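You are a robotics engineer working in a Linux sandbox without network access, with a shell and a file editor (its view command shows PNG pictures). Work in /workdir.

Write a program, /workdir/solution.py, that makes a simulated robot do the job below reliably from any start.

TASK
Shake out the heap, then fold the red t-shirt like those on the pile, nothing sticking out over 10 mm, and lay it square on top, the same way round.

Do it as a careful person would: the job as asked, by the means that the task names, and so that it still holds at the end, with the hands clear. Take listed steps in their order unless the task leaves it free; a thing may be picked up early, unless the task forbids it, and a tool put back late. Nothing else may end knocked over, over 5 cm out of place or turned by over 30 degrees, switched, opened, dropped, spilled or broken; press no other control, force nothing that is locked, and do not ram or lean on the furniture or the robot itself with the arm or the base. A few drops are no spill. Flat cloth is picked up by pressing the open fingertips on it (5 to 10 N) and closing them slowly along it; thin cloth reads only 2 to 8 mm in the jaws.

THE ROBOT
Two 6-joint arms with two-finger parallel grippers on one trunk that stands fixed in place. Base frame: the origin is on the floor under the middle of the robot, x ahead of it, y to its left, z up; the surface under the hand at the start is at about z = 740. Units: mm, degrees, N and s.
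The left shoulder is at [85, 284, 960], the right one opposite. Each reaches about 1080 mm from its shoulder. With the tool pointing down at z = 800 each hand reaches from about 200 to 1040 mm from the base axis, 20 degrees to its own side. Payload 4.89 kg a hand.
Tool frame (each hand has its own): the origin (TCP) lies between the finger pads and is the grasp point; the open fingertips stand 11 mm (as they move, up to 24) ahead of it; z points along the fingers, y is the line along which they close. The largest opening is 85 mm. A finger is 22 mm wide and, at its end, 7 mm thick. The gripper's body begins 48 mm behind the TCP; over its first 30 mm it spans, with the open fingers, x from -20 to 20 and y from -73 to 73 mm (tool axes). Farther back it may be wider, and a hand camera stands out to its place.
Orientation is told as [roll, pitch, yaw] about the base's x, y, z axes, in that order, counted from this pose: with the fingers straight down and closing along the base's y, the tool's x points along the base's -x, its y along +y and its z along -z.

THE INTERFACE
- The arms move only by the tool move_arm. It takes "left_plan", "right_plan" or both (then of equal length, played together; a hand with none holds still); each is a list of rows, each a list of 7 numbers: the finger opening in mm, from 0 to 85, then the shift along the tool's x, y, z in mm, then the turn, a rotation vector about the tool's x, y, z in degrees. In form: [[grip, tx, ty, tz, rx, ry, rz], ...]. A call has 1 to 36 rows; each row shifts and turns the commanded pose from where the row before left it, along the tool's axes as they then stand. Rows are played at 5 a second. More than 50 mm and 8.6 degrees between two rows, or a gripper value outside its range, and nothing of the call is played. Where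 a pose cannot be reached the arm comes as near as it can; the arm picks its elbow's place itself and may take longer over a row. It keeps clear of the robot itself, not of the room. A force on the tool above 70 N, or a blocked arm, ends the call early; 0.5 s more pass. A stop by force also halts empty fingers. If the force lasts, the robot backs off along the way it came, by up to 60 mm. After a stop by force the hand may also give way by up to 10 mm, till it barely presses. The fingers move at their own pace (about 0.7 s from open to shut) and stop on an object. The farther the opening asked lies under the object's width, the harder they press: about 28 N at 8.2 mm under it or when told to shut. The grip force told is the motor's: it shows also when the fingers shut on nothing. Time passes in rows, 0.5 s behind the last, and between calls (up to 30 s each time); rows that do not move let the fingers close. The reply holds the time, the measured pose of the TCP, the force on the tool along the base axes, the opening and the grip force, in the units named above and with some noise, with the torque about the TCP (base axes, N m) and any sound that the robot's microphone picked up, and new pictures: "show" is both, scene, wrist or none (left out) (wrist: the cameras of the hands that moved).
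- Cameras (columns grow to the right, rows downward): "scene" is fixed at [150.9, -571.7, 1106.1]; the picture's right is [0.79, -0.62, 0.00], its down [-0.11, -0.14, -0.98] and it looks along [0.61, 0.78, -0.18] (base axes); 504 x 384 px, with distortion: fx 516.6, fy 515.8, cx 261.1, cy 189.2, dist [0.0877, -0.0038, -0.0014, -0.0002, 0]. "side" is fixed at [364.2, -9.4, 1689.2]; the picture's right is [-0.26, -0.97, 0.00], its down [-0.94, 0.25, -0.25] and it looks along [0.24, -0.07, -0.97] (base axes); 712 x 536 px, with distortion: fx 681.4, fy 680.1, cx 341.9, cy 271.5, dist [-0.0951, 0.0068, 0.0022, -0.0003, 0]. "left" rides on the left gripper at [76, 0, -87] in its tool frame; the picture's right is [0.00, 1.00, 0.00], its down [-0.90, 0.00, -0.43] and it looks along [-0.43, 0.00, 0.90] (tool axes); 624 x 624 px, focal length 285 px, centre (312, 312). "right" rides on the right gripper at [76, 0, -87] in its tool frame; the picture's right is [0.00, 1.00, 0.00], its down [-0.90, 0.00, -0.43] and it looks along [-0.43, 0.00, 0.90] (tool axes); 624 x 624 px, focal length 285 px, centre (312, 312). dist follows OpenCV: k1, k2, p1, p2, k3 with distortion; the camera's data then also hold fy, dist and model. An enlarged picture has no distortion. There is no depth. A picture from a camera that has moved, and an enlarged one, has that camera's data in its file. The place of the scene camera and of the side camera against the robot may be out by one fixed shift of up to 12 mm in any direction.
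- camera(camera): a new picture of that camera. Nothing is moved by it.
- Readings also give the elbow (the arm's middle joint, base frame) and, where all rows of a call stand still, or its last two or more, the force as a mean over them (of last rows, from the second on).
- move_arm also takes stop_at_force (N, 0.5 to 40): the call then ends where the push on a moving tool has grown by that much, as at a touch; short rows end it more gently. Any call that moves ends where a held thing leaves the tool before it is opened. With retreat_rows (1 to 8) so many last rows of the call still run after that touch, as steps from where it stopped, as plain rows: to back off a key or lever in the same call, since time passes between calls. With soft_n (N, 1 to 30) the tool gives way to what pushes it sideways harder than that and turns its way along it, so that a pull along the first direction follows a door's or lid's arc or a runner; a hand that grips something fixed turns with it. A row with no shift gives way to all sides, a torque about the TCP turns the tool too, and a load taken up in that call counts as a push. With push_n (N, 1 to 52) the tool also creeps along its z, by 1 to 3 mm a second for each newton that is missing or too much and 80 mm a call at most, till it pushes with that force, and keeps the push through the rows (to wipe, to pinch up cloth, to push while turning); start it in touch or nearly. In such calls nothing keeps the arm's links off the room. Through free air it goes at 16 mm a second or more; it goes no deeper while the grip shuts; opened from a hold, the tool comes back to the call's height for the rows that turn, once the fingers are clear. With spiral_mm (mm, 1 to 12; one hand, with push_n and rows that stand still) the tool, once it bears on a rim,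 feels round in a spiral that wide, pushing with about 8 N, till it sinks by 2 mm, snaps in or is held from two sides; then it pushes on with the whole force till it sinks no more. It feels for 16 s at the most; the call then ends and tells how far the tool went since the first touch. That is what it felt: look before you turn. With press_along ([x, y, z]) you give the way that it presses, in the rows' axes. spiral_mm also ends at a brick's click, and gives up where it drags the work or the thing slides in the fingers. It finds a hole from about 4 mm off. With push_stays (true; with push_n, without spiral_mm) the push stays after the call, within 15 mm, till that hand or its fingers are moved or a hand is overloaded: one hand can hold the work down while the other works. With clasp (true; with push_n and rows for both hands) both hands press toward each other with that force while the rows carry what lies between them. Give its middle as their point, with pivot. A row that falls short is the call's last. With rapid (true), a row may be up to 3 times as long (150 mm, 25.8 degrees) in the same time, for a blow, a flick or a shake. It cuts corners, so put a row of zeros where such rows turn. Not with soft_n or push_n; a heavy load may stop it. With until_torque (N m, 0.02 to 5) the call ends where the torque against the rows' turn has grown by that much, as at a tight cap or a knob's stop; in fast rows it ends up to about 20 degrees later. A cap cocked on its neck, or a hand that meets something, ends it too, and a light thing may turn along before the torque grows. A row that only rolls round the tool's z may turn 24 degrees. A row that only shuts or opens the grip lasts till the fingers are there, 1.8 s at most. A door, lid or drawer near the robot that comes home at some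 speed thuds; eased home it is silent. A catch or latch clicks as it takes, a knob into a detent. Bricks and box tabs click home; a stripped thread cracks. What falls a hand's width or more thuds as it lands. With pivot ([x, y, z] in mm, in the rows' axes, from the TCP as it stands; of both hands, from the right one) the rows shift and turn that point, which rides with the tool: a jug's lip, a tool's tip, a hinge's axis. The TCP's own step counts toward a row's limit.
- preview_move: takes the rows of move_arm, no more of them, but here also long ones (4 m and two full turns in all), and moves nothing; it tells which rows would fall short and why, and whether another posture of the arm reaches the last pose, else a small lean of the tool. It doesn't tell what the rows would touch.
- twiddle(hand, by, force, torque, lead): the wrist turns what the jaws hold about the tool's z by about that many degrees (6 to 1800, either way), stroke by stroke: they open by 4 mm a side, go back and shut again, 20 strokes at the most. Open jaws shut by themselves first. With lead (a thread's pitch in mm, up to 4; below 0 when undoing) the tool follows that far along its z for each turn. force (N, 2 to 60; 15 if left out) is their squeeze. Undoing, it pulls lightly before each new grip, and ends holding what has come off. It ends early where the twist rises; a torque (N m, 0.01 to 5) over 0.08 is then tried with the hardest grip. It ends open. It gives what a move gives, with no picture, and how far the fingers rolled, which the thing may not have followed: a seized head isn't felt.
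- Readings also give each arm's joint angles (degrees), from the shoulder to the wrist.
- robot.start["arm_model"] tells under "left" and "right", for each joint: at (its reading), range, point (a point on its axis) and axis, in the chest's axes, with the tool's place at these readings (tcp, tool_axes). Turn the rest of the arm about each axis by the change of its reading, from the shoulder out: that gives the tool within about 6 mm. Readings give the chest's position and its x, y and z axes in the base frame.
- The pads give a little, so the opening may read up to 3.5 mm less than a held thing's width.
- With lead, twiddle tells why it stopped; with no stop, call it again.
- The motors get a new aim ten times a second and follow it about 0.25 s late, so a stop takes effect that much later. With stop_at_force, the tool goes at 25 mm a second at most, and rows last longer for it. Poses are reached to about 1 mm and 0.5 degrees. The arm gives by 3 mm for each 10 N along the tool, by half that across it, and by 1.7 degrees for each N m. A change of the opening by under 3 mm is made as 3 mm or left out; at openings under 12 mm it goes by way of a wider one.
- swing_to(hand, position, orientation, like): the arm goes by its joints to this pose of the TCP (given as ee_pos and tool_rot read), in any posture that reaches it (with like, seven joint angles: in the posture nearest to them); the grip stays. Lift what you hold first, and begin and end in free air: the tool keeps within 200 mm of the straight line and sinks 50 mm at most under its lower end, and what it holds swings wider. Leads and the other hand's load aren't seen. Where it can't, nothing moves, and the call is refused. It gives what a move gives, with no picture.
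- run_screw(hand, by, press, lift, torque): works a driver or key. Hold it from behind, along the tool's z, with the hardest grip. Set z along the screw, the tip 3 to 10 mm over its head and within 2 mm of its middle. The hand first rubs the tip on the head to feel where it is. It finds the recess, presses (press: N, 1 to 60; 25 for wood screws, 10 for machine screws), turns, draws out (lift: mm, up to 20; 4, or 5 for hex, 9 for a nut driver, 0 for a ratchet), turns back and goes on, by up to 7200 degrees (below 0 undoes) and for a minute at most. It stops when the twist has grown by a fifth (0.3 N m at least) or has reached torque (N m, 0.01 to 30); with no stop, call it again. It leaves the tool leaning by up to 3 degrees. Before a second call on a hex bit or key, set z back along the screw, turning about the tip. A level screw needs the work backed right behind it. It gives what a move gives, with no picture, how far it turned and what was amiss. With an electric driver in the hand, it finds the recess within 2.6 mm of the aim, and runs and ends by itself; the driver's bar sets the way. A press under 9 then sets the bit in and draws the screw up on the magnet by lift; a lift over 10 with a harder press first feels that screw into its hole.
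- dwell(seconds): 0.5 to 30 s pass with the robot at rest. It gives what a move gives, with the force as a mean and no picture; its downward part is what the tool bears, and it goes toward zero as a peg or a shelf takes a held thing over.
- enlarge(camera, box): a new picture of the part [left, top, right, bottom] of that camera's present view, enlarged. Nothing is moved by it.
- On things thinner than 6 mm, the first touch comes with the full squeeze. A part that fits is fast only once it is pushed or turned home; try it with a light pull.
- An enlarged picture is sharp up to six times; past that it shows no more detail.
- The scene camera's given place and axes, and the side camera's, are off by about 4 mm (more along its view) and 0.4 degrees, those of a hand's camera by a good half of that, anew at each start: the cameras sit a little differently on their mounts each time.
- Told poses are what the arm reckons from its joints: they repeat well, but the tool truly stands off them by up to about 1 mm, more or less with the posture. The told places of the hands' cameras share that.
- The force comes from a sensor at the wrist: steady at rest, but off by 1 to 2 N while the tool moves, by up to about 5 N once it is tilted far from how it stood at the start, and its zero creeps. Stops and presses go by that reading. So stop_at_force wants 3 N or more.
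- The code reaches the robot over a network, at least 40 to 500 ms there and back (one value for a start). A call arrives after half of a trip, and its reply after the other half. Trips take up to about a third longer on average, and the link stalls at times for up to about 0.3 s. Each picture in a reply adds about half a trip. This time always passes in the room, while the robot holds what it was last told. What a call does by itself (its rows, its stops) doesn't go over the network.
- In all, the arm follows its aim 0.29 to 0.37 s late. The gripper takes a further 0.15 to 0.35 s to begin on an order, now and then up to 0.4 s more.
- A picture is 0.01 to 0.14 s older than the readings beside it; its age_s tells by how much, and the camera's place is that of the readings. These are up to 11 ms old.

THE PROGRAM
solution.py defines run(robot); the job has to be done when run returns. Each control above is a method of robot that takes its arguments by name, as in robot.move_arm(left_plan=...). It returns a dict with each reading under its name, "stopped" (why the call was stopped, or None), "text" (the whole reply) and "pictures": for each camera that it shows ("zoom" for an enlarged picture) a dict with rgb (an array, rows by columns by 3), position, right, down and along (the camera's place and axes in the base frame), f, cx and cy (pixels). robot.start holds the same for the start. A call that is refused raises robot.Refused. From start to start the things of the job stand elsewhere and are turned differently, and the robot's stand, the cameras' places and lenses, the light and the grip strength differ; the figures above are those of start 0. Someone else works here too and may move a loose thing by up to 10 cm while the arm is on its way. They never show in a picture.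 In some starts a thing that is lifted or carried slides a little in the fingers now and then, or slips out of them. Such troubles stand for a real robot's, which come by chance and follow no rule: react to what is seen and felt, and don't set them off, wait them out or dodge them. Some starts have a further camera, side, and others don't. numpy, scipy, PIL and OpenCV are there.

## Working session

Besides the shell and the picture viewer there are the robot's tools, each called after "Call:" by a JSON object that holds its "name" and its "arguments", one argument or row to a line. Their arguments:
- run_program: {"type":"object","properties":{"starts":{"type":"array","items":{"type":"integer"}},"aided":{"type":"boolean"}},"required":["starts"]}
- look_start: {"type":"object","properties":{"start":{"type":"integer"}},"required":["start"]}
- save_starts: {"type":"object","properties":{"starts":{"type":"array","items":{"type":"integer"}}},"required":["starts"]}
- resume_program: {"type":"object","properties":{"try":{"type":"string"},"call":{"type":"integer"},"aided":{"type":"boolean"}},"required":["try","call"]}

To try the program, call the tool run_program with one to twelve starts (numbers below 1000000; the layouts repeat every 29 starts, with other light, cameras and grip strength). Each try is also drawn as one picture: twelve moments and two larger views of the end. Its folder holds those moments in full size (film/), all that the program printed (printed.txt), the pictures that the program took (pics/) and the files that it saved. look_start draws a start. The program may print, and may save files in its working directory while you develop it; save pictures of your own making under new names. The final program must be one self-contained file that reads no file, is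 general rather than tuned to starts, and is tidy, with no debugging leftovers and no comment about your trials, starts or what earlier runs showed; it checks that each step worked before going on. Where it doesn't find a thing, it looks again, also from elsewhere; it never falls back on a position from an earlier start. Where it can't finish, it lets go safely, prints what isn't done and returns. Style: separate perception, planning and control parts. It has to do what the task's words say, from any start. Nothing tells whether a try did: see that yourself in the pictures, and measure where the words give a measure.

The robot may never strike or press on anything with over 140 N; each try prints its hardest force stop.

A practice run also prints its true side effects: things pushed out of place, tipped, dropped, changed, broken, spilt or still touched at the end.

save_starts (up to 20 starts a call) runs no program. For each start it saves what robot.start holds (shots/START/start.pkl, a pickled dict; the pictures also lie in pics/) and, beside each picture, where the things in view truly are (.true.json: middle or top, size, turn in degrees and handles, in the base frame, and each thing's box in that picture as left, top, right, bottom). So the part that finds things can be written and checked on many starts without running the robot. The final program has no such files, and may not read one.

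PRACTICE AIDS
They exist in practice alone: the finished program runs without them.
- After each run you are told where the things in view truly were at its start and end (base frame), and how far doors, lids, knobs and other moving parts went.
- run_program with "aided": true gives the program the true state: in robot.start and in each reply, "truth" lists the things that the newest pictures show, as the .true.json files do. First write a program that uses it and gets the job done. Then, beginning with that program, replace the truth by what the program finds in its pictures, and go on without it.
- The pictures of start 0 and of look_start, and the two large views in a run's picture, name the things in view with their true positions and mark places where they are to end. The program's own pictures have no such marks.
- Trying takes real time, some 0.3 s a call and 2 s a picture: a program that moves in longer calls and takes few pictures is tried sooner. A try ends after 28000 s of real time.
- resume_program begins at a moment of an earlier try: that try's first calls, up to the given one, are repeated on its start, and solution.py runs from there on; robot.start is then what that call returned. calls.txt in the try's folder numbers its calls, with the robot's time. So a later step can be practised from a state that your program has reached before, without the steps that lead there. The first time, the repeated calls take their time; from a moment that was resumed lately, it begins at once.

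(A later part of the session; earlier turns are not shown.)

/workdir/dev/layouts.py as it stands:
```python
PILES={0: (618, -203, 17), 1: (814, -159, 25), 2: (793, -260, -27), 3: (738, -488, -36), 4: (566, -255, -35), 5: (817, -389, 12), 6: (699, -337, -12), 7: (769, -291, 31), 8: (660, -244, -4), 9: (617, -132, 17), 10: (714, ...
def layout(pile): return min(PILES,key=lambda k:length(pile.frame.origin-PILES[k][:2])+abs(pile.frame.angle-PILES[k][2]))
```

```bash
cd /workdir; cat src/c_planning.py
```

```text
# ======================================================================================
# Planning
# ======================================================================================

@dataclass(frozen=True)
class Hold:
    """A pinch across an edge: one finger so deep on the cloth, the other outside.

    On many layers the hand leans outward, so that the outer finger still reaches down.
    """
    edge: np.ndarray
    inward: np.ndarray
    depth: float = 22.0
    opening: float = 32.0
    lean: float = 0.0
    z: float = TABLE + 5

    @property
    def point(self):
        return self.edge + self.depth * self.inward

    @property
    def drag(self):
        """How the closing fingers draw the whole shirt along."""
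        return (2 - self.opening / 2) * self.inward

    def pose(self):
        middle = self.point - self.opening / 2 * self.inward
        return Pose(at(middle, self.z), heading(self.inward) - 90, -self.lean * self.inward, self.opening)

    def is_clear(self, room):
        """Whether the fingers stand on the table and keep off the other things on it."""
        fingers = np.array([self.point, self.point - self.opening * self.inward])
        return room.on_table(fingers).min() > -4 and room.over_table(fingers).min() > 16


def assign(tracks, room=None):
    """Share tracks out to the hands.  Returns ({hand: poses}, margin); below 0 it can't be done."""
    options = {}
    for (number, track), hand, flip in itertools.product(enumerate(tracks), HANDS, range(-540, 541, 180)):
        if max(abs(pose.yaw + flip) for pose in track) > 235:
            continue
        poses = [within_reach(hand, pose.but(yaw=pose.yaw + flip), level_fingers=k == 0)
                 for k, pose in enumerate(track)]
        postures = [Posture(hand, pose) for pose in poses]
        margin = min(min(10 * p.reach, 10 * p.from_trunk, 4 * p.twist, 4 * p.above_table) for p in postures)
        postures += [Posture(hand, within_reach(hand, pose.shifted(80 * UP))) for pose in (poses[0], poses[-1])]
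        margin = min([margin] + [room.gap(posture) for posture in postures if room])
        strain = [np.subtract(a.lean, b.lean) for a, b in zip(poses, track)]
        cost = (abs(strain[0] @ toward(poses[0].yaw + 90)) * 4 + length(strain[0]) + length(strain[-1]) / 2
                + abs(poses[0].yaw) / 15)
        options.setdefault((number, hand), []).append((poses, postures, margin, cost))
    best = (-np.inf, {}, -1000.0)
    for hands in itertools.permutations(HANDS, len(tracks)):
        for choice in itertools.product(*[options.get(key, []) for key in enumerate(hands)]):
            margin = min(option[2] for option in choice)
            if len(choice) == 2:
                margin = min([margin] + [a.gap(b) for a, b in zip(choice[0][1], choice[1][1])])
            worth = min(margin, 70) + 5 * min(margin, 10) - sum(option[3] for option in choice)
            if worth > best[0]:
                best = (worth, {hand: option[0] for hand, option in zip(hands, choice)}, margin)
    return best[1:]


def passages(here, goals, room):
    """Ways for the empty hands to their goals, over the things on the table and past each other, the safest first.

    A hand without a goal goes out of the way.
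    """
    def raised(pose, height):
        return pose.but(tip=at(pose.tip, max(pose.tip[2], TABLE + height)))

    def crowding(keys):
        postures = [[Posture(hand, within_reach(hand, a.blend(b, part), spare=4.0))
                     for a, b in zip([here[hand]] + keys[hand], keys[hand]) for part in np.linspace(0.2, 1, 5)]
                    for hand in HANDS]
        gaps = [left.gap(right) for left, right in zip(*postures)]
        gaps += [room.gap(posture) for posture in itertools.chain(*postures) if room]
        return np.sum(np.maximum(20 - np.array(gaps), 0) ** 2)

    goals = {hand: goals.get(hand) or Pose(at((480, 400 * SIDE[hand]), TABLE + 380), grip=85.0) for hand in HANDS}
    start = {hand: raised(here[hand], 110) for hand in HANDS}
    halfway = {hand: start[hand].blend(goals[hand], 0.5) for hand in HANDS}
    routes = [{hand: [start[hand], goals[hand]] for hand in HANDS},
              {hand: [start[hand], raised(halfway[hand].shifted([0, 130 * SIDE[hand], 60]), 300), goals[hand]]
               for hand in HANDS},
              {hand: [raised(here[hand], 330), raised(goals[hand], 330), goals[hand]] for hand in HANDS}]
    for first, second in itertools.permutations(HANDS):
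        drawn_back = start[first].shifted(at(90 * unit(ARM_BASE[first][:2] - here[first].tip[:2]), 0))
        routes.append({first: [drawn_back] + 3 * [goals[first]],
                       second: 2 * [here[second]] + [start[second], goals[second]]})
    return routes if crowding(routes[0]) == 0 else sorted(routes, key=crowding)


def lookout(hand, target, height):
    """A pose from which the hand's camera looks down on the target, a little from its own side."""
    ideal = target + np.array([-0.07 * height, 140.0 * SIDE[hand]])
    for retreat in range(0, 700, 15):
        place = ideal + retreat * unit(ARM_BASE[hand][:2] - ideal)
        off = np.degrees(np.arctan2(target - place, height))
        lean = -np.array([off[0] - 4, off[1] - np.clip(off[1], -14, 14)])
        pose = Pose(np.zeros(3), 0.0, lean, 85.0)
        pose = pose.but(tip=at(place, TABLE + height) - pose.axes() @ [76, 0, -111])
        if Posture(hand, pose).reach > 20:
            break
    return within_reach(hand, pose)


def arm_distance(hand, points):
    return np.linalg.norm(points - ARM_BASE[hand][:2], axis=-1)


def awkwardness(left, right):
    """What it costs the hands to work at these places at once: long reaches, one hand under the other arm."""
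    cost = 0.0
    for hand, own, others in (("left", left, right), ("right", right, left)):
        ray, rest, reach = own - ARM_BASE[hand][:2], others - ARM_BASE[hand][:2], arm_distance(hand, own)
        beside = SIDE[hand] * (ray[:, 1] * rest[:, 0] - ray[:, 0] * rest[:, 1]) / reach
        cost += 0.6 * np.maximum(reach - 870, 0) + 0.3 * np.maximum(250 - beside, 0) * (own[:, 0] > others[:, 0])
    return cost


@dataclass(frozen=True)
class Spread:
    """One round of lifting, shaking and laying the shirt out by drawing it over the table.

    The footprint is how it will lie: u is the way it is drawn, the holds end at u = 0, v = offsets.
    While it is shaken the second hold is higher than the first by the tilt, in degrees, so that
    cloth hanging over the line between them slides off.  The sequel tells where in the footprint
    the left and the right hand will take it next.
    """
    kind: str
    holds: tuple
    offsets: tuple
    footprint: np.ndarray
    angles: tuple
    tilt: float = 0.0
    least_room: float = -np.inf
    sequel: tuple = ()

    @property
    def drop(self):
        return float(-self.footprint[:, 0].min())


DRAW = 100.0


def sites(room, spread):
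    """For each direction the best place to lay the shirt out, the best first."""
    outline = trace(spread.footprint, 18.0)[0]
    swept = np.vstack([outline - [DRAW * part, 0] for part in (0.5, 1.0)])
    outline = np.vstack([outline] + [outline.mean(axis=0) * (1 - part) + part * outline[::5] for part in (0.3, 0.65)])
    places = WORKSPACE.xy[::4, ::4][room.table[::4, ::4] > 10][:, None]
    found = []
    for angle, penalty in spread.angles:
        turn = Frame(np.zeros(2), angle)
        points = places + turn.world(outline)
        clearance = np.minimum(room.on_table(points).min(axis=1),
                               room.over_table(places + turn.world(swept)).min(axis=1) + 15)
        cost = penalty - np.minimum(clearance, 45) - 2 * np.minimum(clearance, 15)
        cost += np.maximum(340 - points[..., 0].min(axis=1), 0)
        distances = np.array([arm_distance(hand, points) for hand in HANDS])
        cost += 0.5 * np.maximum(distances.min(axis=0).max(axis=1) - 850, 0)
        cost += 0.5 * np.maximum(330 - distances.min(axis=(0, 2)), 0)
        if len(spread.holds) == 2:
            cost += 0.15 * np.maximum(distances.max(axis=(0, 2)) - 880, 0)
        if spread.sequel:
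            grips = [places[:, 0] + turn.world(point) for point in spread.sequel]
            cost += awkwardness(*grips) + np.maximum(210 - np.minimum(*map(room.from_tall, grips)), 0)
        start = places[:, 0] - (spread.drop + DRAW) * turn.u
        cost += 0.4 * np.maximum(275 - start[:, 0], 0)
        cost += 0.3 * np.maximum(np.min([arm_distance(hand, start) for hand in HANDS], axis=0) - 820, 0)
        if clearance[cost.argmin()] > spread.least_room:
            found.append((cost.min(), Frame(places[cost.argmin(), 0], angle)))
    return [frame for _, frame in sorted(found, key=lambda item: item[0])]


def spread_tracks(spread, site):
    """Key poses of each hold: pinch, lift, shake, hang over the site, start of the draw, down."""
    points = np.array([hold.point for hold in spread.holds])
    ends = site.world([(0, offset) for offset in spread.offsets])
    if len(points) == 2:
        turn = wrap(heading(ends[0] - ends[1]) - heading(points[0] - points[1]))
    else:
        turn = wrap(site.angle - heading(spread.holds[0].inward))
    high = TABLE + spread.drop + 55
    middle = site.world((-spread.drop / 2, 0))
    draw = spread.drop + DRAW
    while draw > spread.drop and min(site.world((-draw, offset))[0] for offset in spread.offsets) < 290:
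        draw -= 5
    narrowing, rise = toward(spread.tilt)
    tracks = []
    for hold, end, lift in zip(spread.holds, ends, (-0.7, 1.3)):
        pinch = hold.pose()
        hanging = end - site.origin
        halfway = Frame(np.zeros(2), -turn / 2).world(hanging)
        yaw = pinch.yaw + turn
        if spread.kind in ("ends", "sleeves"):
            yaw += np.clip(wrap(heading(-hanging) - heading(hold.inward) - turn), -60, 60)
        tracks.append([pinch, Pose(pinch.tip + 70 * UP, pinch.yaw),
                       Pose(at((points.mean(axis=0) + middle) / 2 + halfway, high - 40), (pinch.yaw + yaw) / 2),
                       Pose(at(middle + narrowing * hanging, high + lift * rise * length(hanging)), yaw),
                       Pose(at(middle + hanging, high), yaw),
                       Pose(at(end - draw * site.u, TABLE + spread.drop + 12), yaw),
                       Pose(at(end - (spread.drop - 65) * site.u, TABLE + spread.drop - 65), yaw),
                       Pose(at(end - 45 * site.u, TABLE + 48), yaw, 12 * site.u),
                       Pose(at(end, TABLE + 16), yaw, 25 * site.u)])
    return tracks


def plan_spread(room, spread):
    """Returns ({hand: key poses}, site), or None if the arms can't do this round anywhere."""
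    for site in sites(room, spread)[:6]:
        plan, margin = assign(spread_tracks(spread, site), room)
        if margin > 8:
            return plan, site
    return None


def fan(*middles, spread=30, step=10):
    return tuple((middle + off, 0.3 * abs(off)) for middle in middles for off in range(-spread, spread + 1, step))


def tip_hold(cloth, tip):
    """A hold on a point that sticks out, the jaws closing toward the cloth behind it."""
    near = cloth.points[np.linalg.norm(cloth.points - tip, axis=1) < 35]
    return Hold(tip, unit(near.mean(axis=0) - tip), 26, 36)


def cuff_hold(cuff):
    return Hold(cuff.origin, -cuff.u, 18, 30)


def corner_hold(cloth, corner, outward, sideways, inset=15.0, **size):
    """A hold across the edge that faces outward, next to the corner it makes with the sideways edge."""
    side = cloth.edge_along(corner - 22 * outward - 40 * sideways, sideways)
    return Hold(cloth.edge_along(side - inset * sideways - 15 * outward, outward), -outward, **size)


def hem_spreads(cloth, corners):
    """Take the hem by its corners and draw the shirt out on its face, away from the robot.

    Where the arms would cross for that, it is first drawn out sideways.
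    """
    across = unit(corners[0] - corners[1])
    outward = np.array([across[1], -across[0]])
    holds = tuple(corner_hold(cloth, corner, outward, side * across) for corner, side in zip(corners, (1, -1)))
    slack = np.clip(2 * HEM[1] - 6 - length(corners[0] - corners[1]), 0, 30)
    half = (length(holds[0].point - holds[1].point) + slack) / 2
    offsets = (half, -half) if cloth.print is None else (-half, half)
    away = Spread("hem", holds, offsets, PATTERN - [HEM[0] - holds[0].depth, 0], fan(0))
    sideways = replace(away, kind="turn", angles=fan(90, -90, step=15), least_room=5.0,
                       sequel=((0, half), (0, -half)))
    return [away, sideways, replace(sideways, offsets=offsets[::-1])]


def single_spread(hold):
    footprint = np.array([(20, 45), (-425, 110), (-425, -110), (20, -45)], float)
    return Spread("single", (hold,), (0.0,), footprint, fan(0, 180, spread=45, step=15), sequel=((0, 0), (-420, 0)))


def pair_spread(kind, holds):
    """Take both ends of the shirt, the first one to the left, and draw it out toward the robot."""
    half = np.clip(length(holds[0].point - holds[1].point) + 14, 260, 385) / 2
    footprint = np.array([(25, half + 20), (-90, half + 10), (-110, 160), (-260, 150), (-260, -150),
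                          (-110, -160), (-90, -half - 10), (25, -half - 20)], float)
    return Spread(kind, tuple(holds), (-half, half), footprint, fan(180), tilt=50.0)


def end_hold(cloth, direction):
    """A hold on the end of the shirt in a direction, and whether that end is a sleeve."""
    tip = cloth.farthest(direction)
    cuffs = [cuff for cuff in find_cuffs(cloth) if length(tip - cuff.origin) < 70]
    return (cuff_hold(cuffs[0]), True) if cuffs else (tip_hold(cloth, tip), False)


def sleeve_holds(fit):
    """Holds on the sleeves of a shirt that lies partly open: the wearer's right one first."""
    cloth, holds = fit.cloth, []
    for side in (1, -1) if cloth.print is None else (-1, 1):
        expected = fit.frame.world(on_side((140, 208), side))
        cuffs = [cuff for cuff in find_cuffs(cloth) if length(cuff.origin - expected) < 60]
        tip = cloth.outline[np.linalg.norm(cloth.outline - fit.frame.world(on_side(SLEEVE, side)), axis=1).argmin()]
        holds.append(cuff_hold(cuffs[0]) if cuffs else tip_hold(cloth, tip))
    return holds


def heap_holds(cloth):
    """Holds by which a heap may be lifted: cuffs first, then the points that stick out most."""
    middle = cloth.points.mean(axis=0)
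    radii = np.linalg.norm(cloth.outline - middle, axis=1)
    peaks = np.nonzero(radii == ndimage.maximum_filter1d(radii, 41, mode="wrap"))[0]
    return ([cuff_hold(cuff) for cuff in find_cuffs(cloth)]
            + [tip_hold(cloth, cloth.outline[k]) for k in sorted(peaks, key=lambda k: -radii[k])])


def middle_hold(cloth, pile):
    """A pinch into the midst of the cloth, on the pile if it lies there."""
    depth = cloth.grid.depth(cloth.mask)
    on_pile = np.abs(pile.frame.local(cloth.grid.xy)).max(axis=-1) < pile.width / 2 - 25
    place = cloth.grid.xy[np.unravel_index(np.argmax(depth + 500 * (on_pile & (depth > 18))), depth.shape)]
    return Hold(place - (0, 20), toward(90), 40, 40, z=(pile.top if pile.distance(place) < 30 else TABLE) + 10)


def streak(history, *kinds):
    """The kinds of the latest rounds, as far back as they are among these."""
    return list(itertools.takewhile(lambda kind: kind in kinds, (kind for kind, _ in reversed(history))))


def next_spreads(fit, room, pile, history):
    """The rounds that may open the shirt further, the best first.  History holds (kind, site) of those done.

    Drawn out by one cuff it shows the other; drawn out by both it shows its hem; drawn out by the
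    hem it lies flat.
    """
    cloth, lower_end, rounds = fit.cloth, Fit(fit.cloth, beyond=280), []
    corners, singles = find_hem(lower_end), len(streak(history, "single"))
    holds = heap_holds(cloth)
    if corners and len(streak(history, "hem")) < 2 and len(streak(history, "hem", "turn")) < 4:
        rounds += hem_spreads(cloth, corners)
    if fit.shows_yoke() or corners:
        sleeves = sleeve_holds(fit if fit.shows_yoke() else lower_end)
        if fit.shows_yoke() and "sleeves" not in streak(history, "sleeves", "hem", "turn", "ends"):
            rounds += [pair_spread("sleeves", sleeves)] + ([] if corners else [pair_spread("sleeves", sleeves[::-1])])
        holds.insert(0, sleeves[0])
    if singles:
        drawn = history[-1][1].u
        (first, _), (second, is_cuff) = end_hold(cloth, drawn), end_hold(cloth, -drawn)
        if is_cuff or singles > 1:
            rounds += [pair_spread("ends", (first, second)), pair_spread("ends", (second, first))]
        holds.insert(0, second)
    rounds += [single_spread(hold) for hold in holds]
    return ([spread for spread in rounds if all(hold.is_clear(room) for hold in spread.holds)]
            + [single_spread(middle_hold(cloth, pile))])


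def fold_track(hold, goal, height, end_z, lean=35.0):
    """Carry a held edge over in an arc and set it down at the goal."""
    pinch = hold.pose()
    start, way = pinch.tip[:2], unit(goal - hold.point)
    track = [pinch]
    for part, rise, tilt in ((0.14, 0.5, 0.0), (0.32, 0.88, 0.1), (0.5, 1.0, 0.3), (0.7, 0.88, 0.6),
                             (0.88, 0.5, 0.9), (1.0, 0.0, 1.0)):
        z = pinch.tip[2] + part * (end_z - pinch.tip[2]) + rise * height
        track.append(Pose(at(start + part * (goal - start), z), pinch.yaw, tilt * lean * way))
    return track


# The hem half is folded narrower than the front that is to hide it, as it widens when it is lifted.
HEM_TAPER = 11.0


def side_holds(cloth, frame, side):
    """Holds on the sleeve and on the hem of one side; None for an end that is folded in already."""
    outward = side * frame.v
    upper, lower = 84, cloth.end(frame, side * 60) - 16
    sleeve, hem = cloth.half_width(frame, upper, side), cloth.half_width(frame, lower, side)
    return [Hold(frame.world((upper, side * min(188, sleeve + 8))), -outward, 28, 28) if sleeve > 145 else None,
            Hold(frame.world((lower, side * hem)), -outward, 19, 28) if hem > 120 else None]


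def ready_to_fold(fit, room, history):
    """Whether the shirt was just laid out flat on its face, its collar toward the robot, with room round it."""
    laid = len(streak(history, "hem"))
    if not laid or not fit.lies_flat() or fit.cloth.print is not None or abs(fit.frame.angle) > 45:
        return False
    holds = [hold for side in (1, -1) for hold in side_holds(fit.cloth, fit.frame, side)]
    return all(holds) and (laid > 1 or all(hold.is_clear(room) for hold in holds))


def side_fold_tracks(cloth, frame, side, half_width):
    """Fold one side onto the back, the sleeve turned back on it.

    The second side makes up for what the first came out too wide or narrow.
    """
    folds = np.array([half_width, half_width - HEM_TAPER])
    opposite = np.array([cloth.half_width(frame, u, -side) for u in (85, 345)])
    if opposite[1] < 115:
        folds += np.clip(folds - opposite, -9, 9)
    else:
        folds[1] += np.clip((cloth.half_width(frame, 345, side) - opposite[1]) / 2, -9, 9)
    tracks = []
    for hold, fold, roll, z in zip(side_holds(cloth, frame, side), folds, (2, 13), (TABLE + 21, TABLE + 17)):
        if hold:
            radius = side * frame.local(hold.point)[1] - fold + roll
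            goal = hold.point + hold.drag + (2 * radius - 5) * hold.inward
            tracks.append(fold_track(hold, goal, min(radius + 5, 0.6 * radius + 20), z))
    return leaned_apart(tracks, side * frame.v) if len(tracks) == 2 else tracks


def leaned_apart(tracks, outward):
    """The tracks of sleeve and hem, the hands leaning apart if one would come too close under the other arm.

    Where that doesn't help, the sleeve goes alone and the hem is left for the next go.
    """
    options = [[[pose.but(lean=pose.lean + lean * outward) for pose in track] for track, lean in zip(tracks, leans)]
               for leans in ((0, 0), (0, 8), (-5, 10))]
    margins = [min(assign(option)[1], 20) for option in options]
    return options[np.argmax(margins)] if max(margins) > 4 else tracks[:1]


def side_errors(cloth, frame, side, half_width):
    """By how much a folded side is too wide, at places along it."""
    return np.array([cloth.half_width(frame, u, side) - half_width + HEM_TAPER * (u - 40) / 330
                     for u in range(40, 371, 10)])


def hem_fold_tracks(cloth, frame):
    """Bring the hem over to just short of the shoulders, so that the front will hide it.

    It is set a little away from the side folded last, which springs open more.
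    """
    hem = np.mean([cloth.end(frame, v) for v in (-50, 0, 50)])
    middle = (cloth.half_width(frame, 60, 1) - cloth.half_width(frame, 60, -1)) / 2
    holds = [corner_hold(cloth, frame.world((hem, side * cloth.half_width(frame, hem - 25, side))),
                         frame.u, side * frame.v, 16) for side in (1, -1)]
    held = frame.local([hold.point for hold in holds])
    shift = middle + 3 - held[:, 1].mean()
    return [fold_track(hold, frame.world((hem - u - 5, v + shift)) + hold.drag, 115, TABLE + 26)
            for hold, (u, v) in zip(holds, held)]


def crease_tracks(packet, pile, way):
    """Lift the packet by its crease and take it along a way of (u, height, lean, swift) over the pile."""
    frame, half = Frame(packet.frame.origin, packet.frame.angle + 180), packet.length / 2
    turn = wrap(pile.frame.angle - frame.angle)
    lifting = [(half - 25, TABLE + 75), (0, TABLE + packet.length - 41), (30 - half, pile.top + packet.length)]
    tracks = []
    for side in (1, -1):
        v = side * (packet.width / 2 - 22)
        pinch = Hold(packet.cloth.edge_along(frame.world((0, v)), frame.u), -frame.u, 24, 38, 8, TABLE + 6).pose()
        apart = 0.25 * side * pile.frame.v
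        tracks.append([pinch] + [Pose(at(frame.world((u, v)), z), pinch.yaw) for u, z in lifting]
                      + [Pose(at(pile.frame.world((u, v)), pile.top + z), pinch.yaw + turn,
                              min(lean, 30) * apart - lean * pile.frame.u, swift=swift) for u, z, lean, swift in way])
    return tracks


def drawing_way(size):
    """Let the hanging packet touch down beyond the pile's collar and draw it over the pile."""
    half, drop = size / 2, size - 16
    way = [(half + 45, drop + 15, 0), (half + 20, drop - 5, 0), (half - 50, drop - 50, 0),
           (70 - half, 62, 15), (21 - half, 22, 30)]
    return [(*key, False) for key in way]


def swinging_way(size, far, lean):
    """Swing the hanging packet back and out over the pile, the hands going only so far, and draw it smooth.

    The beats match the packet's own swing, and it is dropped at the top of it.  The wrists do part
    of each stroke, as the elbow of a stretched arm would be too slow.
    """
    drop, end = size - 16, 21 - size / 2 - np.clip(-0.22 * far, 0, 10)
    swing = [(-72, 30, 12), (-202, 35, 23), (-72, 27, 12), (0, 24, 0), (0, -88, 0), (-10, -108, 0)]
    return ([(far - 10, drop + 28, lean, False)] * 3
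            + [(far + u, drop + z, lean - straighter, True) for u, z, straighter in swing]
            + [(end + 22, 62, 40, False), (end + 10, 42, 32, False), (end, 22, 30, False)])


def is_easy(plan):
    """Whether the hands stay upright enough for a slow draw, or the elbows keep up with a swing."""
    lean = max(length(pose.lean) for poses in plan.values() for pose in poses)
    bends = [[Posture(hand, pose).bend for pose in poses if pose.swift] for hand, poses in plan.items()]
    return lean < 67 and np.abs(np.diff(bends)).max() < 26 if np.size(bends) else lean < 52


def transfer_tracks(packet, pile):
    """Draw the packet onto the pile if both hands reach across it; else swing it from as far out as they get."""
    swings = [swinging_way(packet.length, far, lean) for far, lean in ((0, 52), (-20, 58), (-36, 63), (-50, 63))]
    for way in [drawing_way(packet.length)] + swings:
        tracks = crease_tracks(packet, pile, way)
        plan, margin = assign(tracks)
        if margin > 0 and is_easy(plan):
            break
    return tracks
```

```bash
cd /workdir; cat src/d_control.py; cat dev/mk.sh dev/ed.py; cat dev/e15.py; ls dev
```

```text
# ======================================================================================
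# Control
# ======================================================================================

EMPTY_JAWS, FULL_JAWS = 1.0, 14.0


class Mishap(Exception):
    """A step didn't go as planned."""


class Missed(Mishap):
    """The cloth wasn't taken; it still lies as it did, though perhaps elsewhere."""


class Slipped(Mishap):
    """The cloth slid out of a hand."""


class Hands:
    """Moves the two hands along poses and keeps their latest readings."""

    def __init__(self, robot):
        self.robot, self.reading = robot, robot.start
        self.grip = {hand: 85.0 for hand in HANDS}

    def pose(self, hand):
        axes = Rotation.from_euler("xyz", self.reading[hand + "_tool_rot"], degrees=True).as_matrix() @ POINTING_DOWN
        tip = np.array(self.reading[hand + "_ee_pos"], float) + FINGERTIP * axes[:, 2]
        back = -axes[:, 2]
        lean = unit(back[:2]) * np.degrees(np.arccos(np.clip(back[2], -1, 1)))
        yaw = heading(Rotation.from_rotvec([lean[1], -lean[0], 0], degrees=True).apply(-axes[:, 0]))
        bearing = arm_heading(hand, tip + TOOL_LENGTH * back)
        return Pose(tip, bearing + wrap(yaw - bearing), lean, self.grip[hand])

    @staticmethod
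    def row(start, goal):
        axes = start.axes()
        turn = Rotation.from_matrix(axes.T @ goal.axes()).as_rotvec(degrees=True)
        return [float(value) for value in (goal.grip, *(axes.T @ (goal.tcp() - start.tcp())), *turn)]

    def split(self, keys, step):
        """Steps through the key poses, short enough for one row each; the hands keep in time."""
        here = {hand: self.pose(hand) for hand in keys}
        paths = {hand: [] for hand in keys}
        for k in range(max(len(poses) for poses in keys.values())):
            goal = {hand: poses[min(k, len(poses) - 1)] for hand, poses in keys.items()}
            rows = np.array([self.row(here[hand], goal[hand]) for hand in keys])
            turn = max(abs(goal[hand].yaw - here[hand].yaw) for hand in keys)
            count = int(np.ceil(max(0.5, np.linalg.norm(rows[:, 1:4], axis=1).max() / step,
                                    np.linalg.norm(rows[:, 4:], axis=1).max() / 8, turn / 8)))
            for hand in keys:
                paths[hand] += [here[hand].blend(goal[hand], (n + 1) / count) for n in range(count)]
            here = goal
        return paths

    def play(self, paths, **options):
        """Play one pose a row; raises Mishap if the hands don't get to the end."""
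        for first in range(0, len(next(iter(paths.values()))), 36):
            part = {hand: path[first:first + 36] for hand, path in paths.items()}
            plans = {hand + "_plan": [self.row(a, b) for a, b in zip([self.pose(hand)] + path, path)]
                     for hand, path in part.items()}
            try:
                self.reading = self.robot.move_arm(**plans, **options)
            except self.robot.Refused as refusal:
                raise Mishap(f"a move was refused ({refusal})") from refusal
            self.grip.update({hand: path[-1].grip for hand, path in part.items()})
            stop = self.reading["stopped"]
            if stop:
                raise (Slipped if "left the tool" in stop else Mishap)(stop)
            if "push_n" not in options and any(length(self.pose(hand).tip - path[-1].tip) > 20
                                               for hand, path in part.items()):
                raise Mishap("a hand fell short of its goal")

    def move(self, keys, step=46.0, rest=0, **options):
        paths = self.split(keys, step)
        paths = self.split({hand: [within_reach(hand, pose, spare=4.0) for pose in path]
                            for hand, path in paths.items()}, 49.0)
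        self.play({hand: path + path[-1:] * rest for hand, path in paths.items()}, **options)

    def travel(self, goals, room, **options):
        """Bring the empty hands to their goals, by another way if they are held up."""
        for choice in range(3):
            with suppress(Mishap):
                return self.move(passages({hand: self.pose(hand) for hand in HANDS}, goals, room)[choice], **options)
        raise Missed("the hands don't get through")

    def photos(self, goals, room):
        """Go to the goals; returns what each hand sees from there."""
        self.travel(goals, room, rest=1, show="wrist")
        arms = {hand: Posture(hand, self.pose(hand)) for hand in HANDS}
        return [Photo(self.reading["pictures"][hand], arms[other(hand)], self.grip[hand] > 80) for hand in goals]

    def pinch(self, poses, force=7.0):
        """Press the open fingertips on the cloth and shut them."""
        def touching(pose):
            axes = pose.axes()
            return pose.shifted(UP * (11 * abs(axes[2, 0]) + pose.grip / 2 * abs(axes[2, 1])))

        try:
            self.move({hand: [touching(pose).shifted(18 * UP), touching(pose)] for hand, pose in poses.items()})
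        except Mishap as mishap:
            raise Missed("the fingers don't get down to the cloth") from mishap
        for rows in (4, 10):
            self.play({hand: [self.pose(hand)] * rows for hand in poses}, push_n=force)
            if all(self.reading[hand + "_force"][2] > force / 2 for hand in poses):
                break
        self.play({hand: [self.pose(hand).but(grip=0.0)] for hand in poses})
        if not all(EMPTY_JAWS <= self.reading[hand + "_width"] <= FULL_JAWS for hand in poses):
            self.release(poses)
            raise Missed("the fingers didn't get the cloth")

    def release(self, hands, opening=26.0):
        """Open a little, slip the fingers out along their length and rise."""
        keys = {}
        for hand in hands:
            pose = self.pose(hand).but(grip=opening)
            out = pose.shifted(-30 * pose.axes()[:, 2])
            keys[hand] = [pose, out, out.shifted(50 * UP)]
        self.move(keys, step=30)

    def shake(self, hands, direction):
        beats = [(45, 30), (45, 30), (-45, 0), (-45, 0), (45, 30), (45, 30), (0, 0), (0, 0)]
        self.play({hand: [within_reach(hand, self.pose(hand).shifted(at(along * direction, up)), spare=4.0)
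                          for along, up in beats] for hand in hands}, rapid=True)

    def carry(self, plan, step, opening):
        """Pinch at the first pose of each hand, follow the others and let go."""
        self.pinch({hand: poses[0] for hand, poses in plan.items()})
        for swift, beats in itertools.groupby(list(zip(*plan.values()))[1:], key=lambda beat: beat[0].swift):
            keys = {hand: list(poses) for hand, poses in zip(plan, zip(*beats))}
            if swift:
                self.play(keys, rapid=True)
            else:
                self.move(keys, step)
        self.release(plan, opening)

    def spread(self, plan, direction):
        """Pinch, lift, shake, draw the cloth out over the table and let go."""
        self.pinch({hand: poses[0] for hand, poses in plan.items()})
        self.move({hand: poses[1:4] for hand, poses in plan.items()})
        self.shake(plan, direction)
        self.move({hand: poses[4:] for hand, poses in plan.items()}, 42)
        self.release(plan)

    def let_go(self, place):
        """Lay whatever the hands still hold on the table round a free place, and open them."""
        shut = [hand for hand in HANDS if self.reading[hand + "_width"] < FULL_JAWS]
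        holding = {hand: self.pose(hand).but(grip=0.0) for hand in shut if self.reading[hand + "_width"] >= EMPTY_JAWS}
        middle = np.mean([pose.tip for pose in holding.values()] or [at(place, TABLE)], axis=0)
        if middle[2] > TABLE + 90:
            poses = {hand: self.pose(hand).but(grip=0.0, lean=(0.0, 0.0)) for hand in shut}
            with suppress(Mishap):
                self.move({hand: [pose.shifted(at(place, max(middle[2], TABLE + 300)) - middle),
                                  pose.shifted(at(place, TABLE + (60 if hand in holding else 260)) - middle)]
                           for hand, pose in poses.items()}, 35)
        for _ in range(2 if shut else 0):
            with suppress(Mishap):
                return self.release(shut)
#!/bin/bash
cd /workdir; cat src/[a-z]_*.py dev/devlog.py "$@" > solution.py; python3 -c "import ast;ast.parse(open('solution.py').read())"
def sub(path, old, new, count=1):
    s=open(path).read(); assert old in s, (path, old[:60]); open(path,'w').write(s.replace(old,new,count))
def between(path, a, b, new):
    s=open(path).read(); i=s.index(a); j=s.index(b,i) if b else len(s); open(path,'w').write(s[:i]+new+s[j:])
A,B,C,D,T=['/workdir/src/'+n for n in ('a_geometry.py','b_perception.py','c_planning.py','d_control.py','e_task.py')]
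LAST_START=0; TIME_LIMIT=260; ATTEMPTS=1
a.png
b.png
c.png
cam.py
chain.py
close.py
common.py
crop.py
devlog.py
e1.py
e10.py
e11.py
e12.py
e13.py
e13_keep.py
e14.py
e15.py
e16.py
e17.py
e18.py
e2.py
e20.py
e21.py
e22.py
e23.py
e3.py
e4.py
e5.py
e6.py
e7.py
e8.py
e9.py
ed.py
fake.py
fin.py
judge.py
layouts.py
lib.py
lib2.py
load.py
mk.sh
mont.py
orth.py
ov.py
ov_scene0.png
ov_scene1.png
ov_side0.png
ov_side1.png
p.py
pk.py
pump.py
resume.py
rooms.pkl
rooms.py
see.sh
sleeve_track.txt
solution_041.py
src_021
src_025
src_031
src_032
src_034
src_041
starts.py
story.py
sum.sh
t1.py
t10.py
t11.py
t12.py
t13.py
t14.py
t15.py
t16.py
t17.py
t18.py
t19.py
t2.py
t20.py
t21.py
t22.py
t23.py
t24.py
t25.py
t26.py
t27.py
t28.py
t29.py
t3.py
t30.py
t31.py
t32.py
t33.py
t34.py
t35.py
t36.py
t37.py
t38.py
t4.py
t40.py
t41.py
t42.py
t5.py
t6.py
t7.py
t8.py
t9.py
```

```bash
cd /workdir; cat dev/devlog.py; cat dev/story.py; cat dev/judge.py; cat dev/fake.py; ls runs/042_start250; head -c 5000 runs/042_start250/calls.txt
```

```text
import time
def log(*a):
    with open('log.txt','a') as f: print(*a,file=f)
_T=[time.time()]; _N=[0]; SHOWN=[None]
def _wrap(cls,name):
    def deco(f):
        old=getattr(cls,name); setattr(cls,name,lambda self,*a,**k:f(old,self,*a,**k))
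    return deco
@_wrap(Hands,'play')
def _(old,s,paths,**o):
    if SHOWN[0] and 'show' not in o and any(p[-1].grip==0 for p in paths.values()): o['show']=SHOWN[0]
    try: old(s,paths,**o)
    except Mishap as m: log('  MISHAP',m); raise
    finally:
        r=s.reading
        log('  move',len(next(iter(paths.values()))),*[k for k in o if k!='show'],'t',r['t'],'real %.0f'%(time.time()-_T[0]),*['%s %s %d %s e%.0f w%s %s'%(h[0],s.pose(h).tip.round().astype(int).tolist(),round(s.pose(h).yaw),np.round(s.pose(h).lean).astype(int).tolist(),length(s.pose(h).tip-v[-1].tip),r[h+'_width'],r[h+'_force']) for h,v in paths.items()]); _T[0]=time.time()
        tr=r.get('truth')
        for t in ((tr['things'] if isinstance(tr,dict) else tr) if tr else []):
            if 'red' in t['name'] and 'shirt' in t['name']: log('  TRUE',{k:t[k] for k in ('centre','corners','own_corners','neck','lies_open','top_z')})
def dump(name,cloth,marks=(),polys=(),new=True):
    photos=cloth.photos; half=270 if cloth.area>45000 or np.ptp(cloth.outline,axis=0).max()>300 else 180
    g=Grid(cloth.middle-half,cloth.middle+half,half/270); rgb,seen=photos[0].rectify(g,cloth.z); b,s2=photos[-1].rectify(g,cloth.z)
    first=(seen&~s2)|(seen&(g.xy[...,1]>cloth.middle[1]))
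    im=np.ascontiguousarray(np.clip(np.where(first[...,None],rgb,b)[::-1,::-1,::-1]*200,0,255).astype('u1'))
    px=lambda P:np.round((539-(np.asarray(P,float)-g.low)/g.step)[...,::-1]).astype('i4')
    for P in polys: cv2.polylines(im,[px(P)],True,(255,0,0),1,cv2.LINE_AA)
    for P in marks: cv2.circle(im,tuple(int(c) for c in px(P)),4,(0,160,0),-1)
    _N[0]+=new; cv2.putText(im,'%s %s'%(name,cloth.middle.round()),(4,530),0,0.6,(160,0,160),1); cv2.imwrite('v%02d.png'%_N[0],im)
@_wrap(Job,'look')
def _(old,s,*a,**k):
    c=old(s,*a,**k); dump('t%.0f'%s.hands.reading['t'],c,polys=[s.pile.corners()] if s.pile else []); log('LOOK',_N[0],'area',c.area,'print',c.print); return c
@_wrap(Job,'approach')
def _(old,s,plan):
    dump('t%.0f'%s.hands.reading['t'],s.cloth,[p[k].tip[:2] for p in plan.values() for k in ((0,) if p[3].tip[2]>1000 else (0,-1))],[s.pile.corners()],False)
    try: old(s,plan)
    except Missed as m: log('MISSED',m); raise
@_wrap(Job,'measure_pile')
def _(old,s,*a):
    r=old(s,*a); p=s.pile
    log('PILE',r,*([p.frame.origin.round(),round(p.frame.angle,1),round(p.length),round(p.width),round(p.top)] if p else [])); return r
_ps=plan_spread
def plan_spread(room,sp):
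    r=_ps(room,sp); log('SPREAD',sp.kind,r and (list(r[0]),r[1])); return r

@_wrap(Job,'look_at_strip')
def _(old,s,*a):
    f=old(s,*a); c=s.cloth
    for sd in (1,-1): log('WIDTH',[int(c.half_width(f,u,sd)) for u in (28,45,70,100,130,160,200,240,280,320,360)],'end',[int(c.end(f,v)) for v in (-60,0,60)])
    return f
@_wrap(Job,'look_at_packet')
def _(old,s,*a):
    p=old(s,*a); P=s.pile.frame.local(p.cloth.outline)
    log('PACKET',p.frame.origin.round(),'ang %.1f L %.0f W %.0f fill %.2f out %.1f lead %.1f'%(p.frame.angle,p.length,p.width,p.cloth.area/p.length/p.width,p.sticking_out(),p.collar_lead()),p.faults(s.pile),'onpile',P.min(0).round(),P.max(0).round(),'turn %.1f'%wrap(p.frame.angle-s.pile.frame.angle),p.misplacings(s.pile))
    s.hands.robot.camera(camera='scene')
    return p
_print=print
def print(*a,**k):
    if 'file' not in k: log('PRINT',*a)
    _print(*a,**k)
# story.py run out size cols: every look of a clean run, rectified
import sys; ARG=sys.argv[1:]
exec(open('dev/load.py').read())
calls={int(l.split()[0]):float(l.split()[1]) for l in open(f'runs/{ARG[0]}/calls.txt') if l[0].isdigit()}
ims=[]; SZ=int(ARG[2]); prev=0
for pair in looks(ARG[0])[3:]:
    n=int(pair[0].split('/')[-1][:3]); ph=[photo(f) for f in pair]; m=S.spot_shirt(ph)
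    if m is None or ph[0].place[2]<1100 and n<12 and prev==0: prev=0.1; continue
    g=S.Grid(m-280,m+280,560/SZ); a,s1=ph[0].rectify(g,744); b,s2=ph[1].rectify(g,744); first=(s1&~s2)|(s1&(g.xy[...,1]>m[1]))
    im=show(np.where(first[...,None],a,b))[:SZ,:SZ].copy(); cv2.putText(im,'%d %s'%(n,m.round().astype(int).tolist()),(3,SZ-5),0,0.45,(160,0,160),1); ims.append(im)
tile(ims,int(ARG[3]),ARG[1])
# judge.py run out size starts...: last look of each hand in the true pile's frame, measures, and the film's last frame
import sys; ARG=sys.argv[1:]
exec(open('dev/load.py').read()); exec(open('dev/layouts.py').read().split('def ')[0])
ims=[]; SZ=int(ARG[2])
for s in ARG[3:]:
    run=f'{ARG[0]}_start{s}'; x,y,a=PILES[int(s)%29]; F=S.Frame(np.array([x,y],float),a)
    last=sorted(glob.glob(f'runs/{run}/pics/*_left.png'))[-1]; row=[]; phs=[]
    for f in (last,last.replace('left','right')):
        ph=photo(f); phs.append(ph); g=S.Grid((-135,-135),(135,135),270/SZ); g.xy=F.world(g.xy[:SZ,:SZ]); im=show(ph.rectify(g,802)[0])
        c=lambda u,v:(int(SZ/2-v*SZ/270),int(SZ/2-u*SZ/270)); cv2.rectangle(im,c(99.5,90),c(-99.5,-90),(255,0,0),1); row.append(im)
    cl=S.Cloth(phs,S.spot_shirt(phs),794); p=S.Packet(cl,a); L=F.local(cl.outline)
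    print(s,'L %.0f W %.0f fill %.2f out %.1f lead %.1f turn %.1f'%(p.length,p.width,cl.area/p.length/p.width,p.sticking_out(),p.collar_lead(),S.wrap(p.frame.angle-a)),'edges',(L.min(0)+(99.5,90)).round(),(L.max(0)-(99.5,90)).round())
    fm=cv2.imread(f'runs/{run}/film.png')[600:,640:]; row.append(cv2.resize(fm[:,120:520],(SZ,SZ),interpolation=cv2.INTER_AREA))
    cv2.putText(row[0],s,(4,16),0,0.6,(255,0,255),2); ims+=row[:2]
tile(ims,6,ARG[1])
"""Replays recorded pictures to run through the program's code paths offline."""
import sys,os,json,pickle,inspect,cv2,numpy as np,importlib.util,time
from scipy.spatial.transform import Rotation as R
os.makedirs('/tmp/fake',exist_ok=True); os.chdir('/tmp/fake'); os.system('rm -f log.txt v*.png')
spec=importlib.util.spec_from_file_location('sol','/workdir/solution.py'); S=importlib.util.module_from_spec(spec); sys.modules['sol']=S; spec.loader.exec_module(S)
RUN='/workdir/runs/024_start46/pics/'
def pic(n,h):
    p=json.load(open(f'{RUN}{n:03d}_{h}.json')); p['rgb']=cv2.imread(f'{RUN}{n:03d}_{h}.png')[...,::-1].copy(); return p
class Fake:
    class Refused(Exception): pass
    def __init__(s,states,slip=(),miss=()):
        s.start=pickle.load(open('/workdir/shots/17/start.pkl','rb')); s.r=dict(s.start); s.states=states; s.k=0; s.n=0; s.pinches=0; s.slip=set(slip); s.miss=set(miss); s.carried=False
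    def camera(s,**k): return s.r
    def enlarge(s,**k): print(k); return s.r
    def move_arm(s,left_plan=None,right_plan=None,show=None,**o):
        r=s.r=dict(s.r); r['stopped']=None; shut=False
        for h,plan in (('left',left_plan),('right',right_plan)):
            if plan is None: continue
            assert 1<=len(plan)<=36
            A=R.from_euler('xyz',r[h+'_tool_rot'],degrees=True).as_matrix()@S.POINTING_DOWN; p=np.array(r[h+'_ee_pos'],float); k=3 if o.get('rapid') else 1
            for row in plan:
                if np.linalg.norm(row[1:4])>50*k or np.linalg.norm(row[4:])>8.6*k: raise s.Refused(str(row))
                p=p+A@row[1:4]; A=A@R.from_rotvec(row[4:],degrees=True).as_matrix()
            r[h+'_ee_pos']=p.tolist(); r[h+'_tool_rot']=R.from_matrix(A@S.POINTING_DOWN.T).as_euler('xyz',degrees=True).tolist()
            was=r[h+'_width']; g=plan[-1][0]
            if g==0 and was>5: shut=True
            r[h+'_width']=g if g>0 else (0.2 if s.pinches+1 in s.miss and shut else 2.5 if shut else was); r[h+'_force']=[0,0,o.get('push_n',0)]
            if g==0 and not shut and len(plan)>5:
                s.carried=True
                if s.pinches in s.slip: s.slip.discard(s.pinches); r['stopped']='the held thing left the tool'; r[h+'_width']=0.2
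            if g>0 and s.carried: s.carried=False; s.k=min(s.k+1,len(s.states)-1)
        s.pinches+=shut; r['t']=r['t']+1+0.2*len(plan or left_plan)
        if show=='wrist':
            names=[f.function for f in inspect.stack()]
            n=s.states[s.k]
            if 'measure_pile' in names: n=5
            elif 'survey' in names: n=1+s.n%3; s.n+=1
            r['pictures']={h:pic(n,h) for h in S.HANDS}
        return r
G=[6,19,32,45,55,64,73,86]
CASES={'plain':(G,(),()),
       'miss':(G,(),(1,5,7,9,11)),
       'slip':([6,19,19,32,45,55,64]+G,(1,7),()),
       'askew':(G[:-1]+[73]+G[1:],(),()),
       'stuck':([6,19],(),())}
for c in sys.argv[1:]:
    t=time.process_time(); f=Fake(*CASES[c]); S.run(f); print(c,'t',f.r['t'],'state',f.k,'cpu %.0f'%(time.process_time()-t))
calls.txt
film
film.png
pics
printed.txt
solution.py
1 2.4 s move_arm
2 4.0 s move_arm
3 5.7 s move_arm
4 9.6 s move_arm
5 13.9 s move_arm
6 18.0 s move_arm
7 19.5 s move_arm
8 21.1 s move_arm
9 22.6 s move_arm
10 26.1 s move_arm
11 28.5 s move_arm
12 34.8 s move_arm
13 37.0 s move_arm
14 40.9 s move_arm
15 45.7 s move_arm
16 47.2 s move_arm
17 48.7 s move_arm
18 50.2 s move_arm
19 53.5 s move_arm
20 55.9 s move_arm
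21 62.1 s move_arm
22 64.2 s move_arm
23 67.3 s move_arm
24 69.4 s move_arm
25 74.0 s move_arm
26 75.5 s move_arm
27 77.0 s move_arm
28 78.7 s move_arm
29 82.2 s move_arm
30 84.7 s move_arm
31 90.2 s move_arm
32 92.4 s move_arm
33 95.1 s move_arm
34 102.9 s move_arm
35 104.0 s move_arm
36 105.2 s move_arm
37 106.2 s move_arm
38 108.0 s move_arm
39 110.3 s move_arm
40 113.0 s move_arm
41 114.2 s move_arm
42 118.4 s move_arm
43 120.5 s move_arm
44 129.2 s move_arm
45 130.3 s move_arm
46 131.5 s move_arm
47 132.6 s move_arm
48 134.4 s move_arm
49 136.8 s move_arm
50 139.4 s move_arm
51 140.5 s move_arm
52 145.7 s move_arm
53 147.8 s move_arm
54 156.3 s move_arm
55 157.4 s move_arm
56 158.5 s move_arm
57 159.7 s move_arm
58 161.4 s move_arm
59 163.7 s move_arm
60 166.2 s move_arm
61 167.4 s move_arm
62 172.5 s move_arm
63 174.7 s move_arm
64 183.1 s move_arm
65 184.2 s move_arm
66 185.3 s move_arm
67 186.4 s move_arm
68 188.3 s move_arm
69 190.4 s move_arm
70 192.9 s move_arm
71 194.0 s move_arm
72 199.1 s move_arm
73 201.2 s move_arm
74 209.3 s move_arm
75 210.3 s move_arm
76 211.4 s move_arm
77 212.6 s move_arm
78 214.3 s move_arm
79 216.6 s move_arm
80 219.1 s move_arm
81 220.2 s move_arm
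82 225.2 s move_arm
83 227.4 s move_arm
84 235.5 s move_arm
85 236.6 s move_arm
86 237.7 s move_arm
87 238.9 s move_arm
88 240.7 s move_arm
89 242.9 s move_arm
90 249.6 s move_arm
```

```bash
cd /workdir; cat runs/042_start250/calls.txt | cut -c1-220 | sed -n 20,95p; python3 dev/story.py 042_start250 dev/a.png 240 8
```

```text
20 55.9 s move_arm
21 62.1 s move_arm
22 64.2 s move_arm
23 67.3 s move_arm
24 69.4 s move_arm
25 74.0 s move_arm
26 75.5 s move_arm
27 77.0 s move_arm
28 78.7 s move_arm
29 82.2 s move_arm
30 84.7 s move_arm
31 90.2 s move_arm
32 92.4 s move_arm
33 95.1 s move_arm
34 102.9 s move_arm
35 104.0 s move_arm
36 105.2 s move_arm
37 106.2 s move_arm
38 108.0 s move_arm
39 110.3 s move_arm
40 113.0 s move_arm
41 114.2 s move_arm
42 118.4 s move_arm
43 120.5 s move_arm
44 129.2 s move_arm
45 130.3 s move_arm
46 131.5 s move_arm
47 132.6 s move_arm
48 134.4 s move_arm
49 136.8 s move_arm
50 139.4 s move_arm
51 140.5 s move_arm
52 145.7 s move_arm
53 147.8 s move_arm
54 156.3 s move_arm
55 157.4 s move_arm
56 158.5 s move_arm
57 159.7 s move_arm
58 161.4 s move_arm
59 163.7 s move_arm
60 166.2 s move_arm
61 167.4 s move_arm
62 172.5 s move_arm
63 174.7 s move_arm
64 183.1 s move_arm
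65 184.2 s move_arm
66 185.3 s move_arm
67 186.4 s move_arm
68 188.3 s move_arm
69 190.4 s move_arm
70 192.9 s move_arm
71 194.0 s move_arm
72 199.1 s move_arm
73 201.2 s move_arm
74 209.3 s move_arm
75 210.3 s move_arm
76 211.4 s move_arm
77 212.6 s move_arm
78 214.3 s move_arm
79 216.6 s move_arm
80 219.1 s move_arm
81 220.2 s move_arm
82 225.2 s move_arm
83 227.4 s move_arm
84 235.5 s move_arm
85 236.6 s move_arm
86 237.7 s move_arm
87 238.9 s move_arm
88 240.7 s move_arm
89 242.9 s move_arm
90 249.6 s move_arm
```

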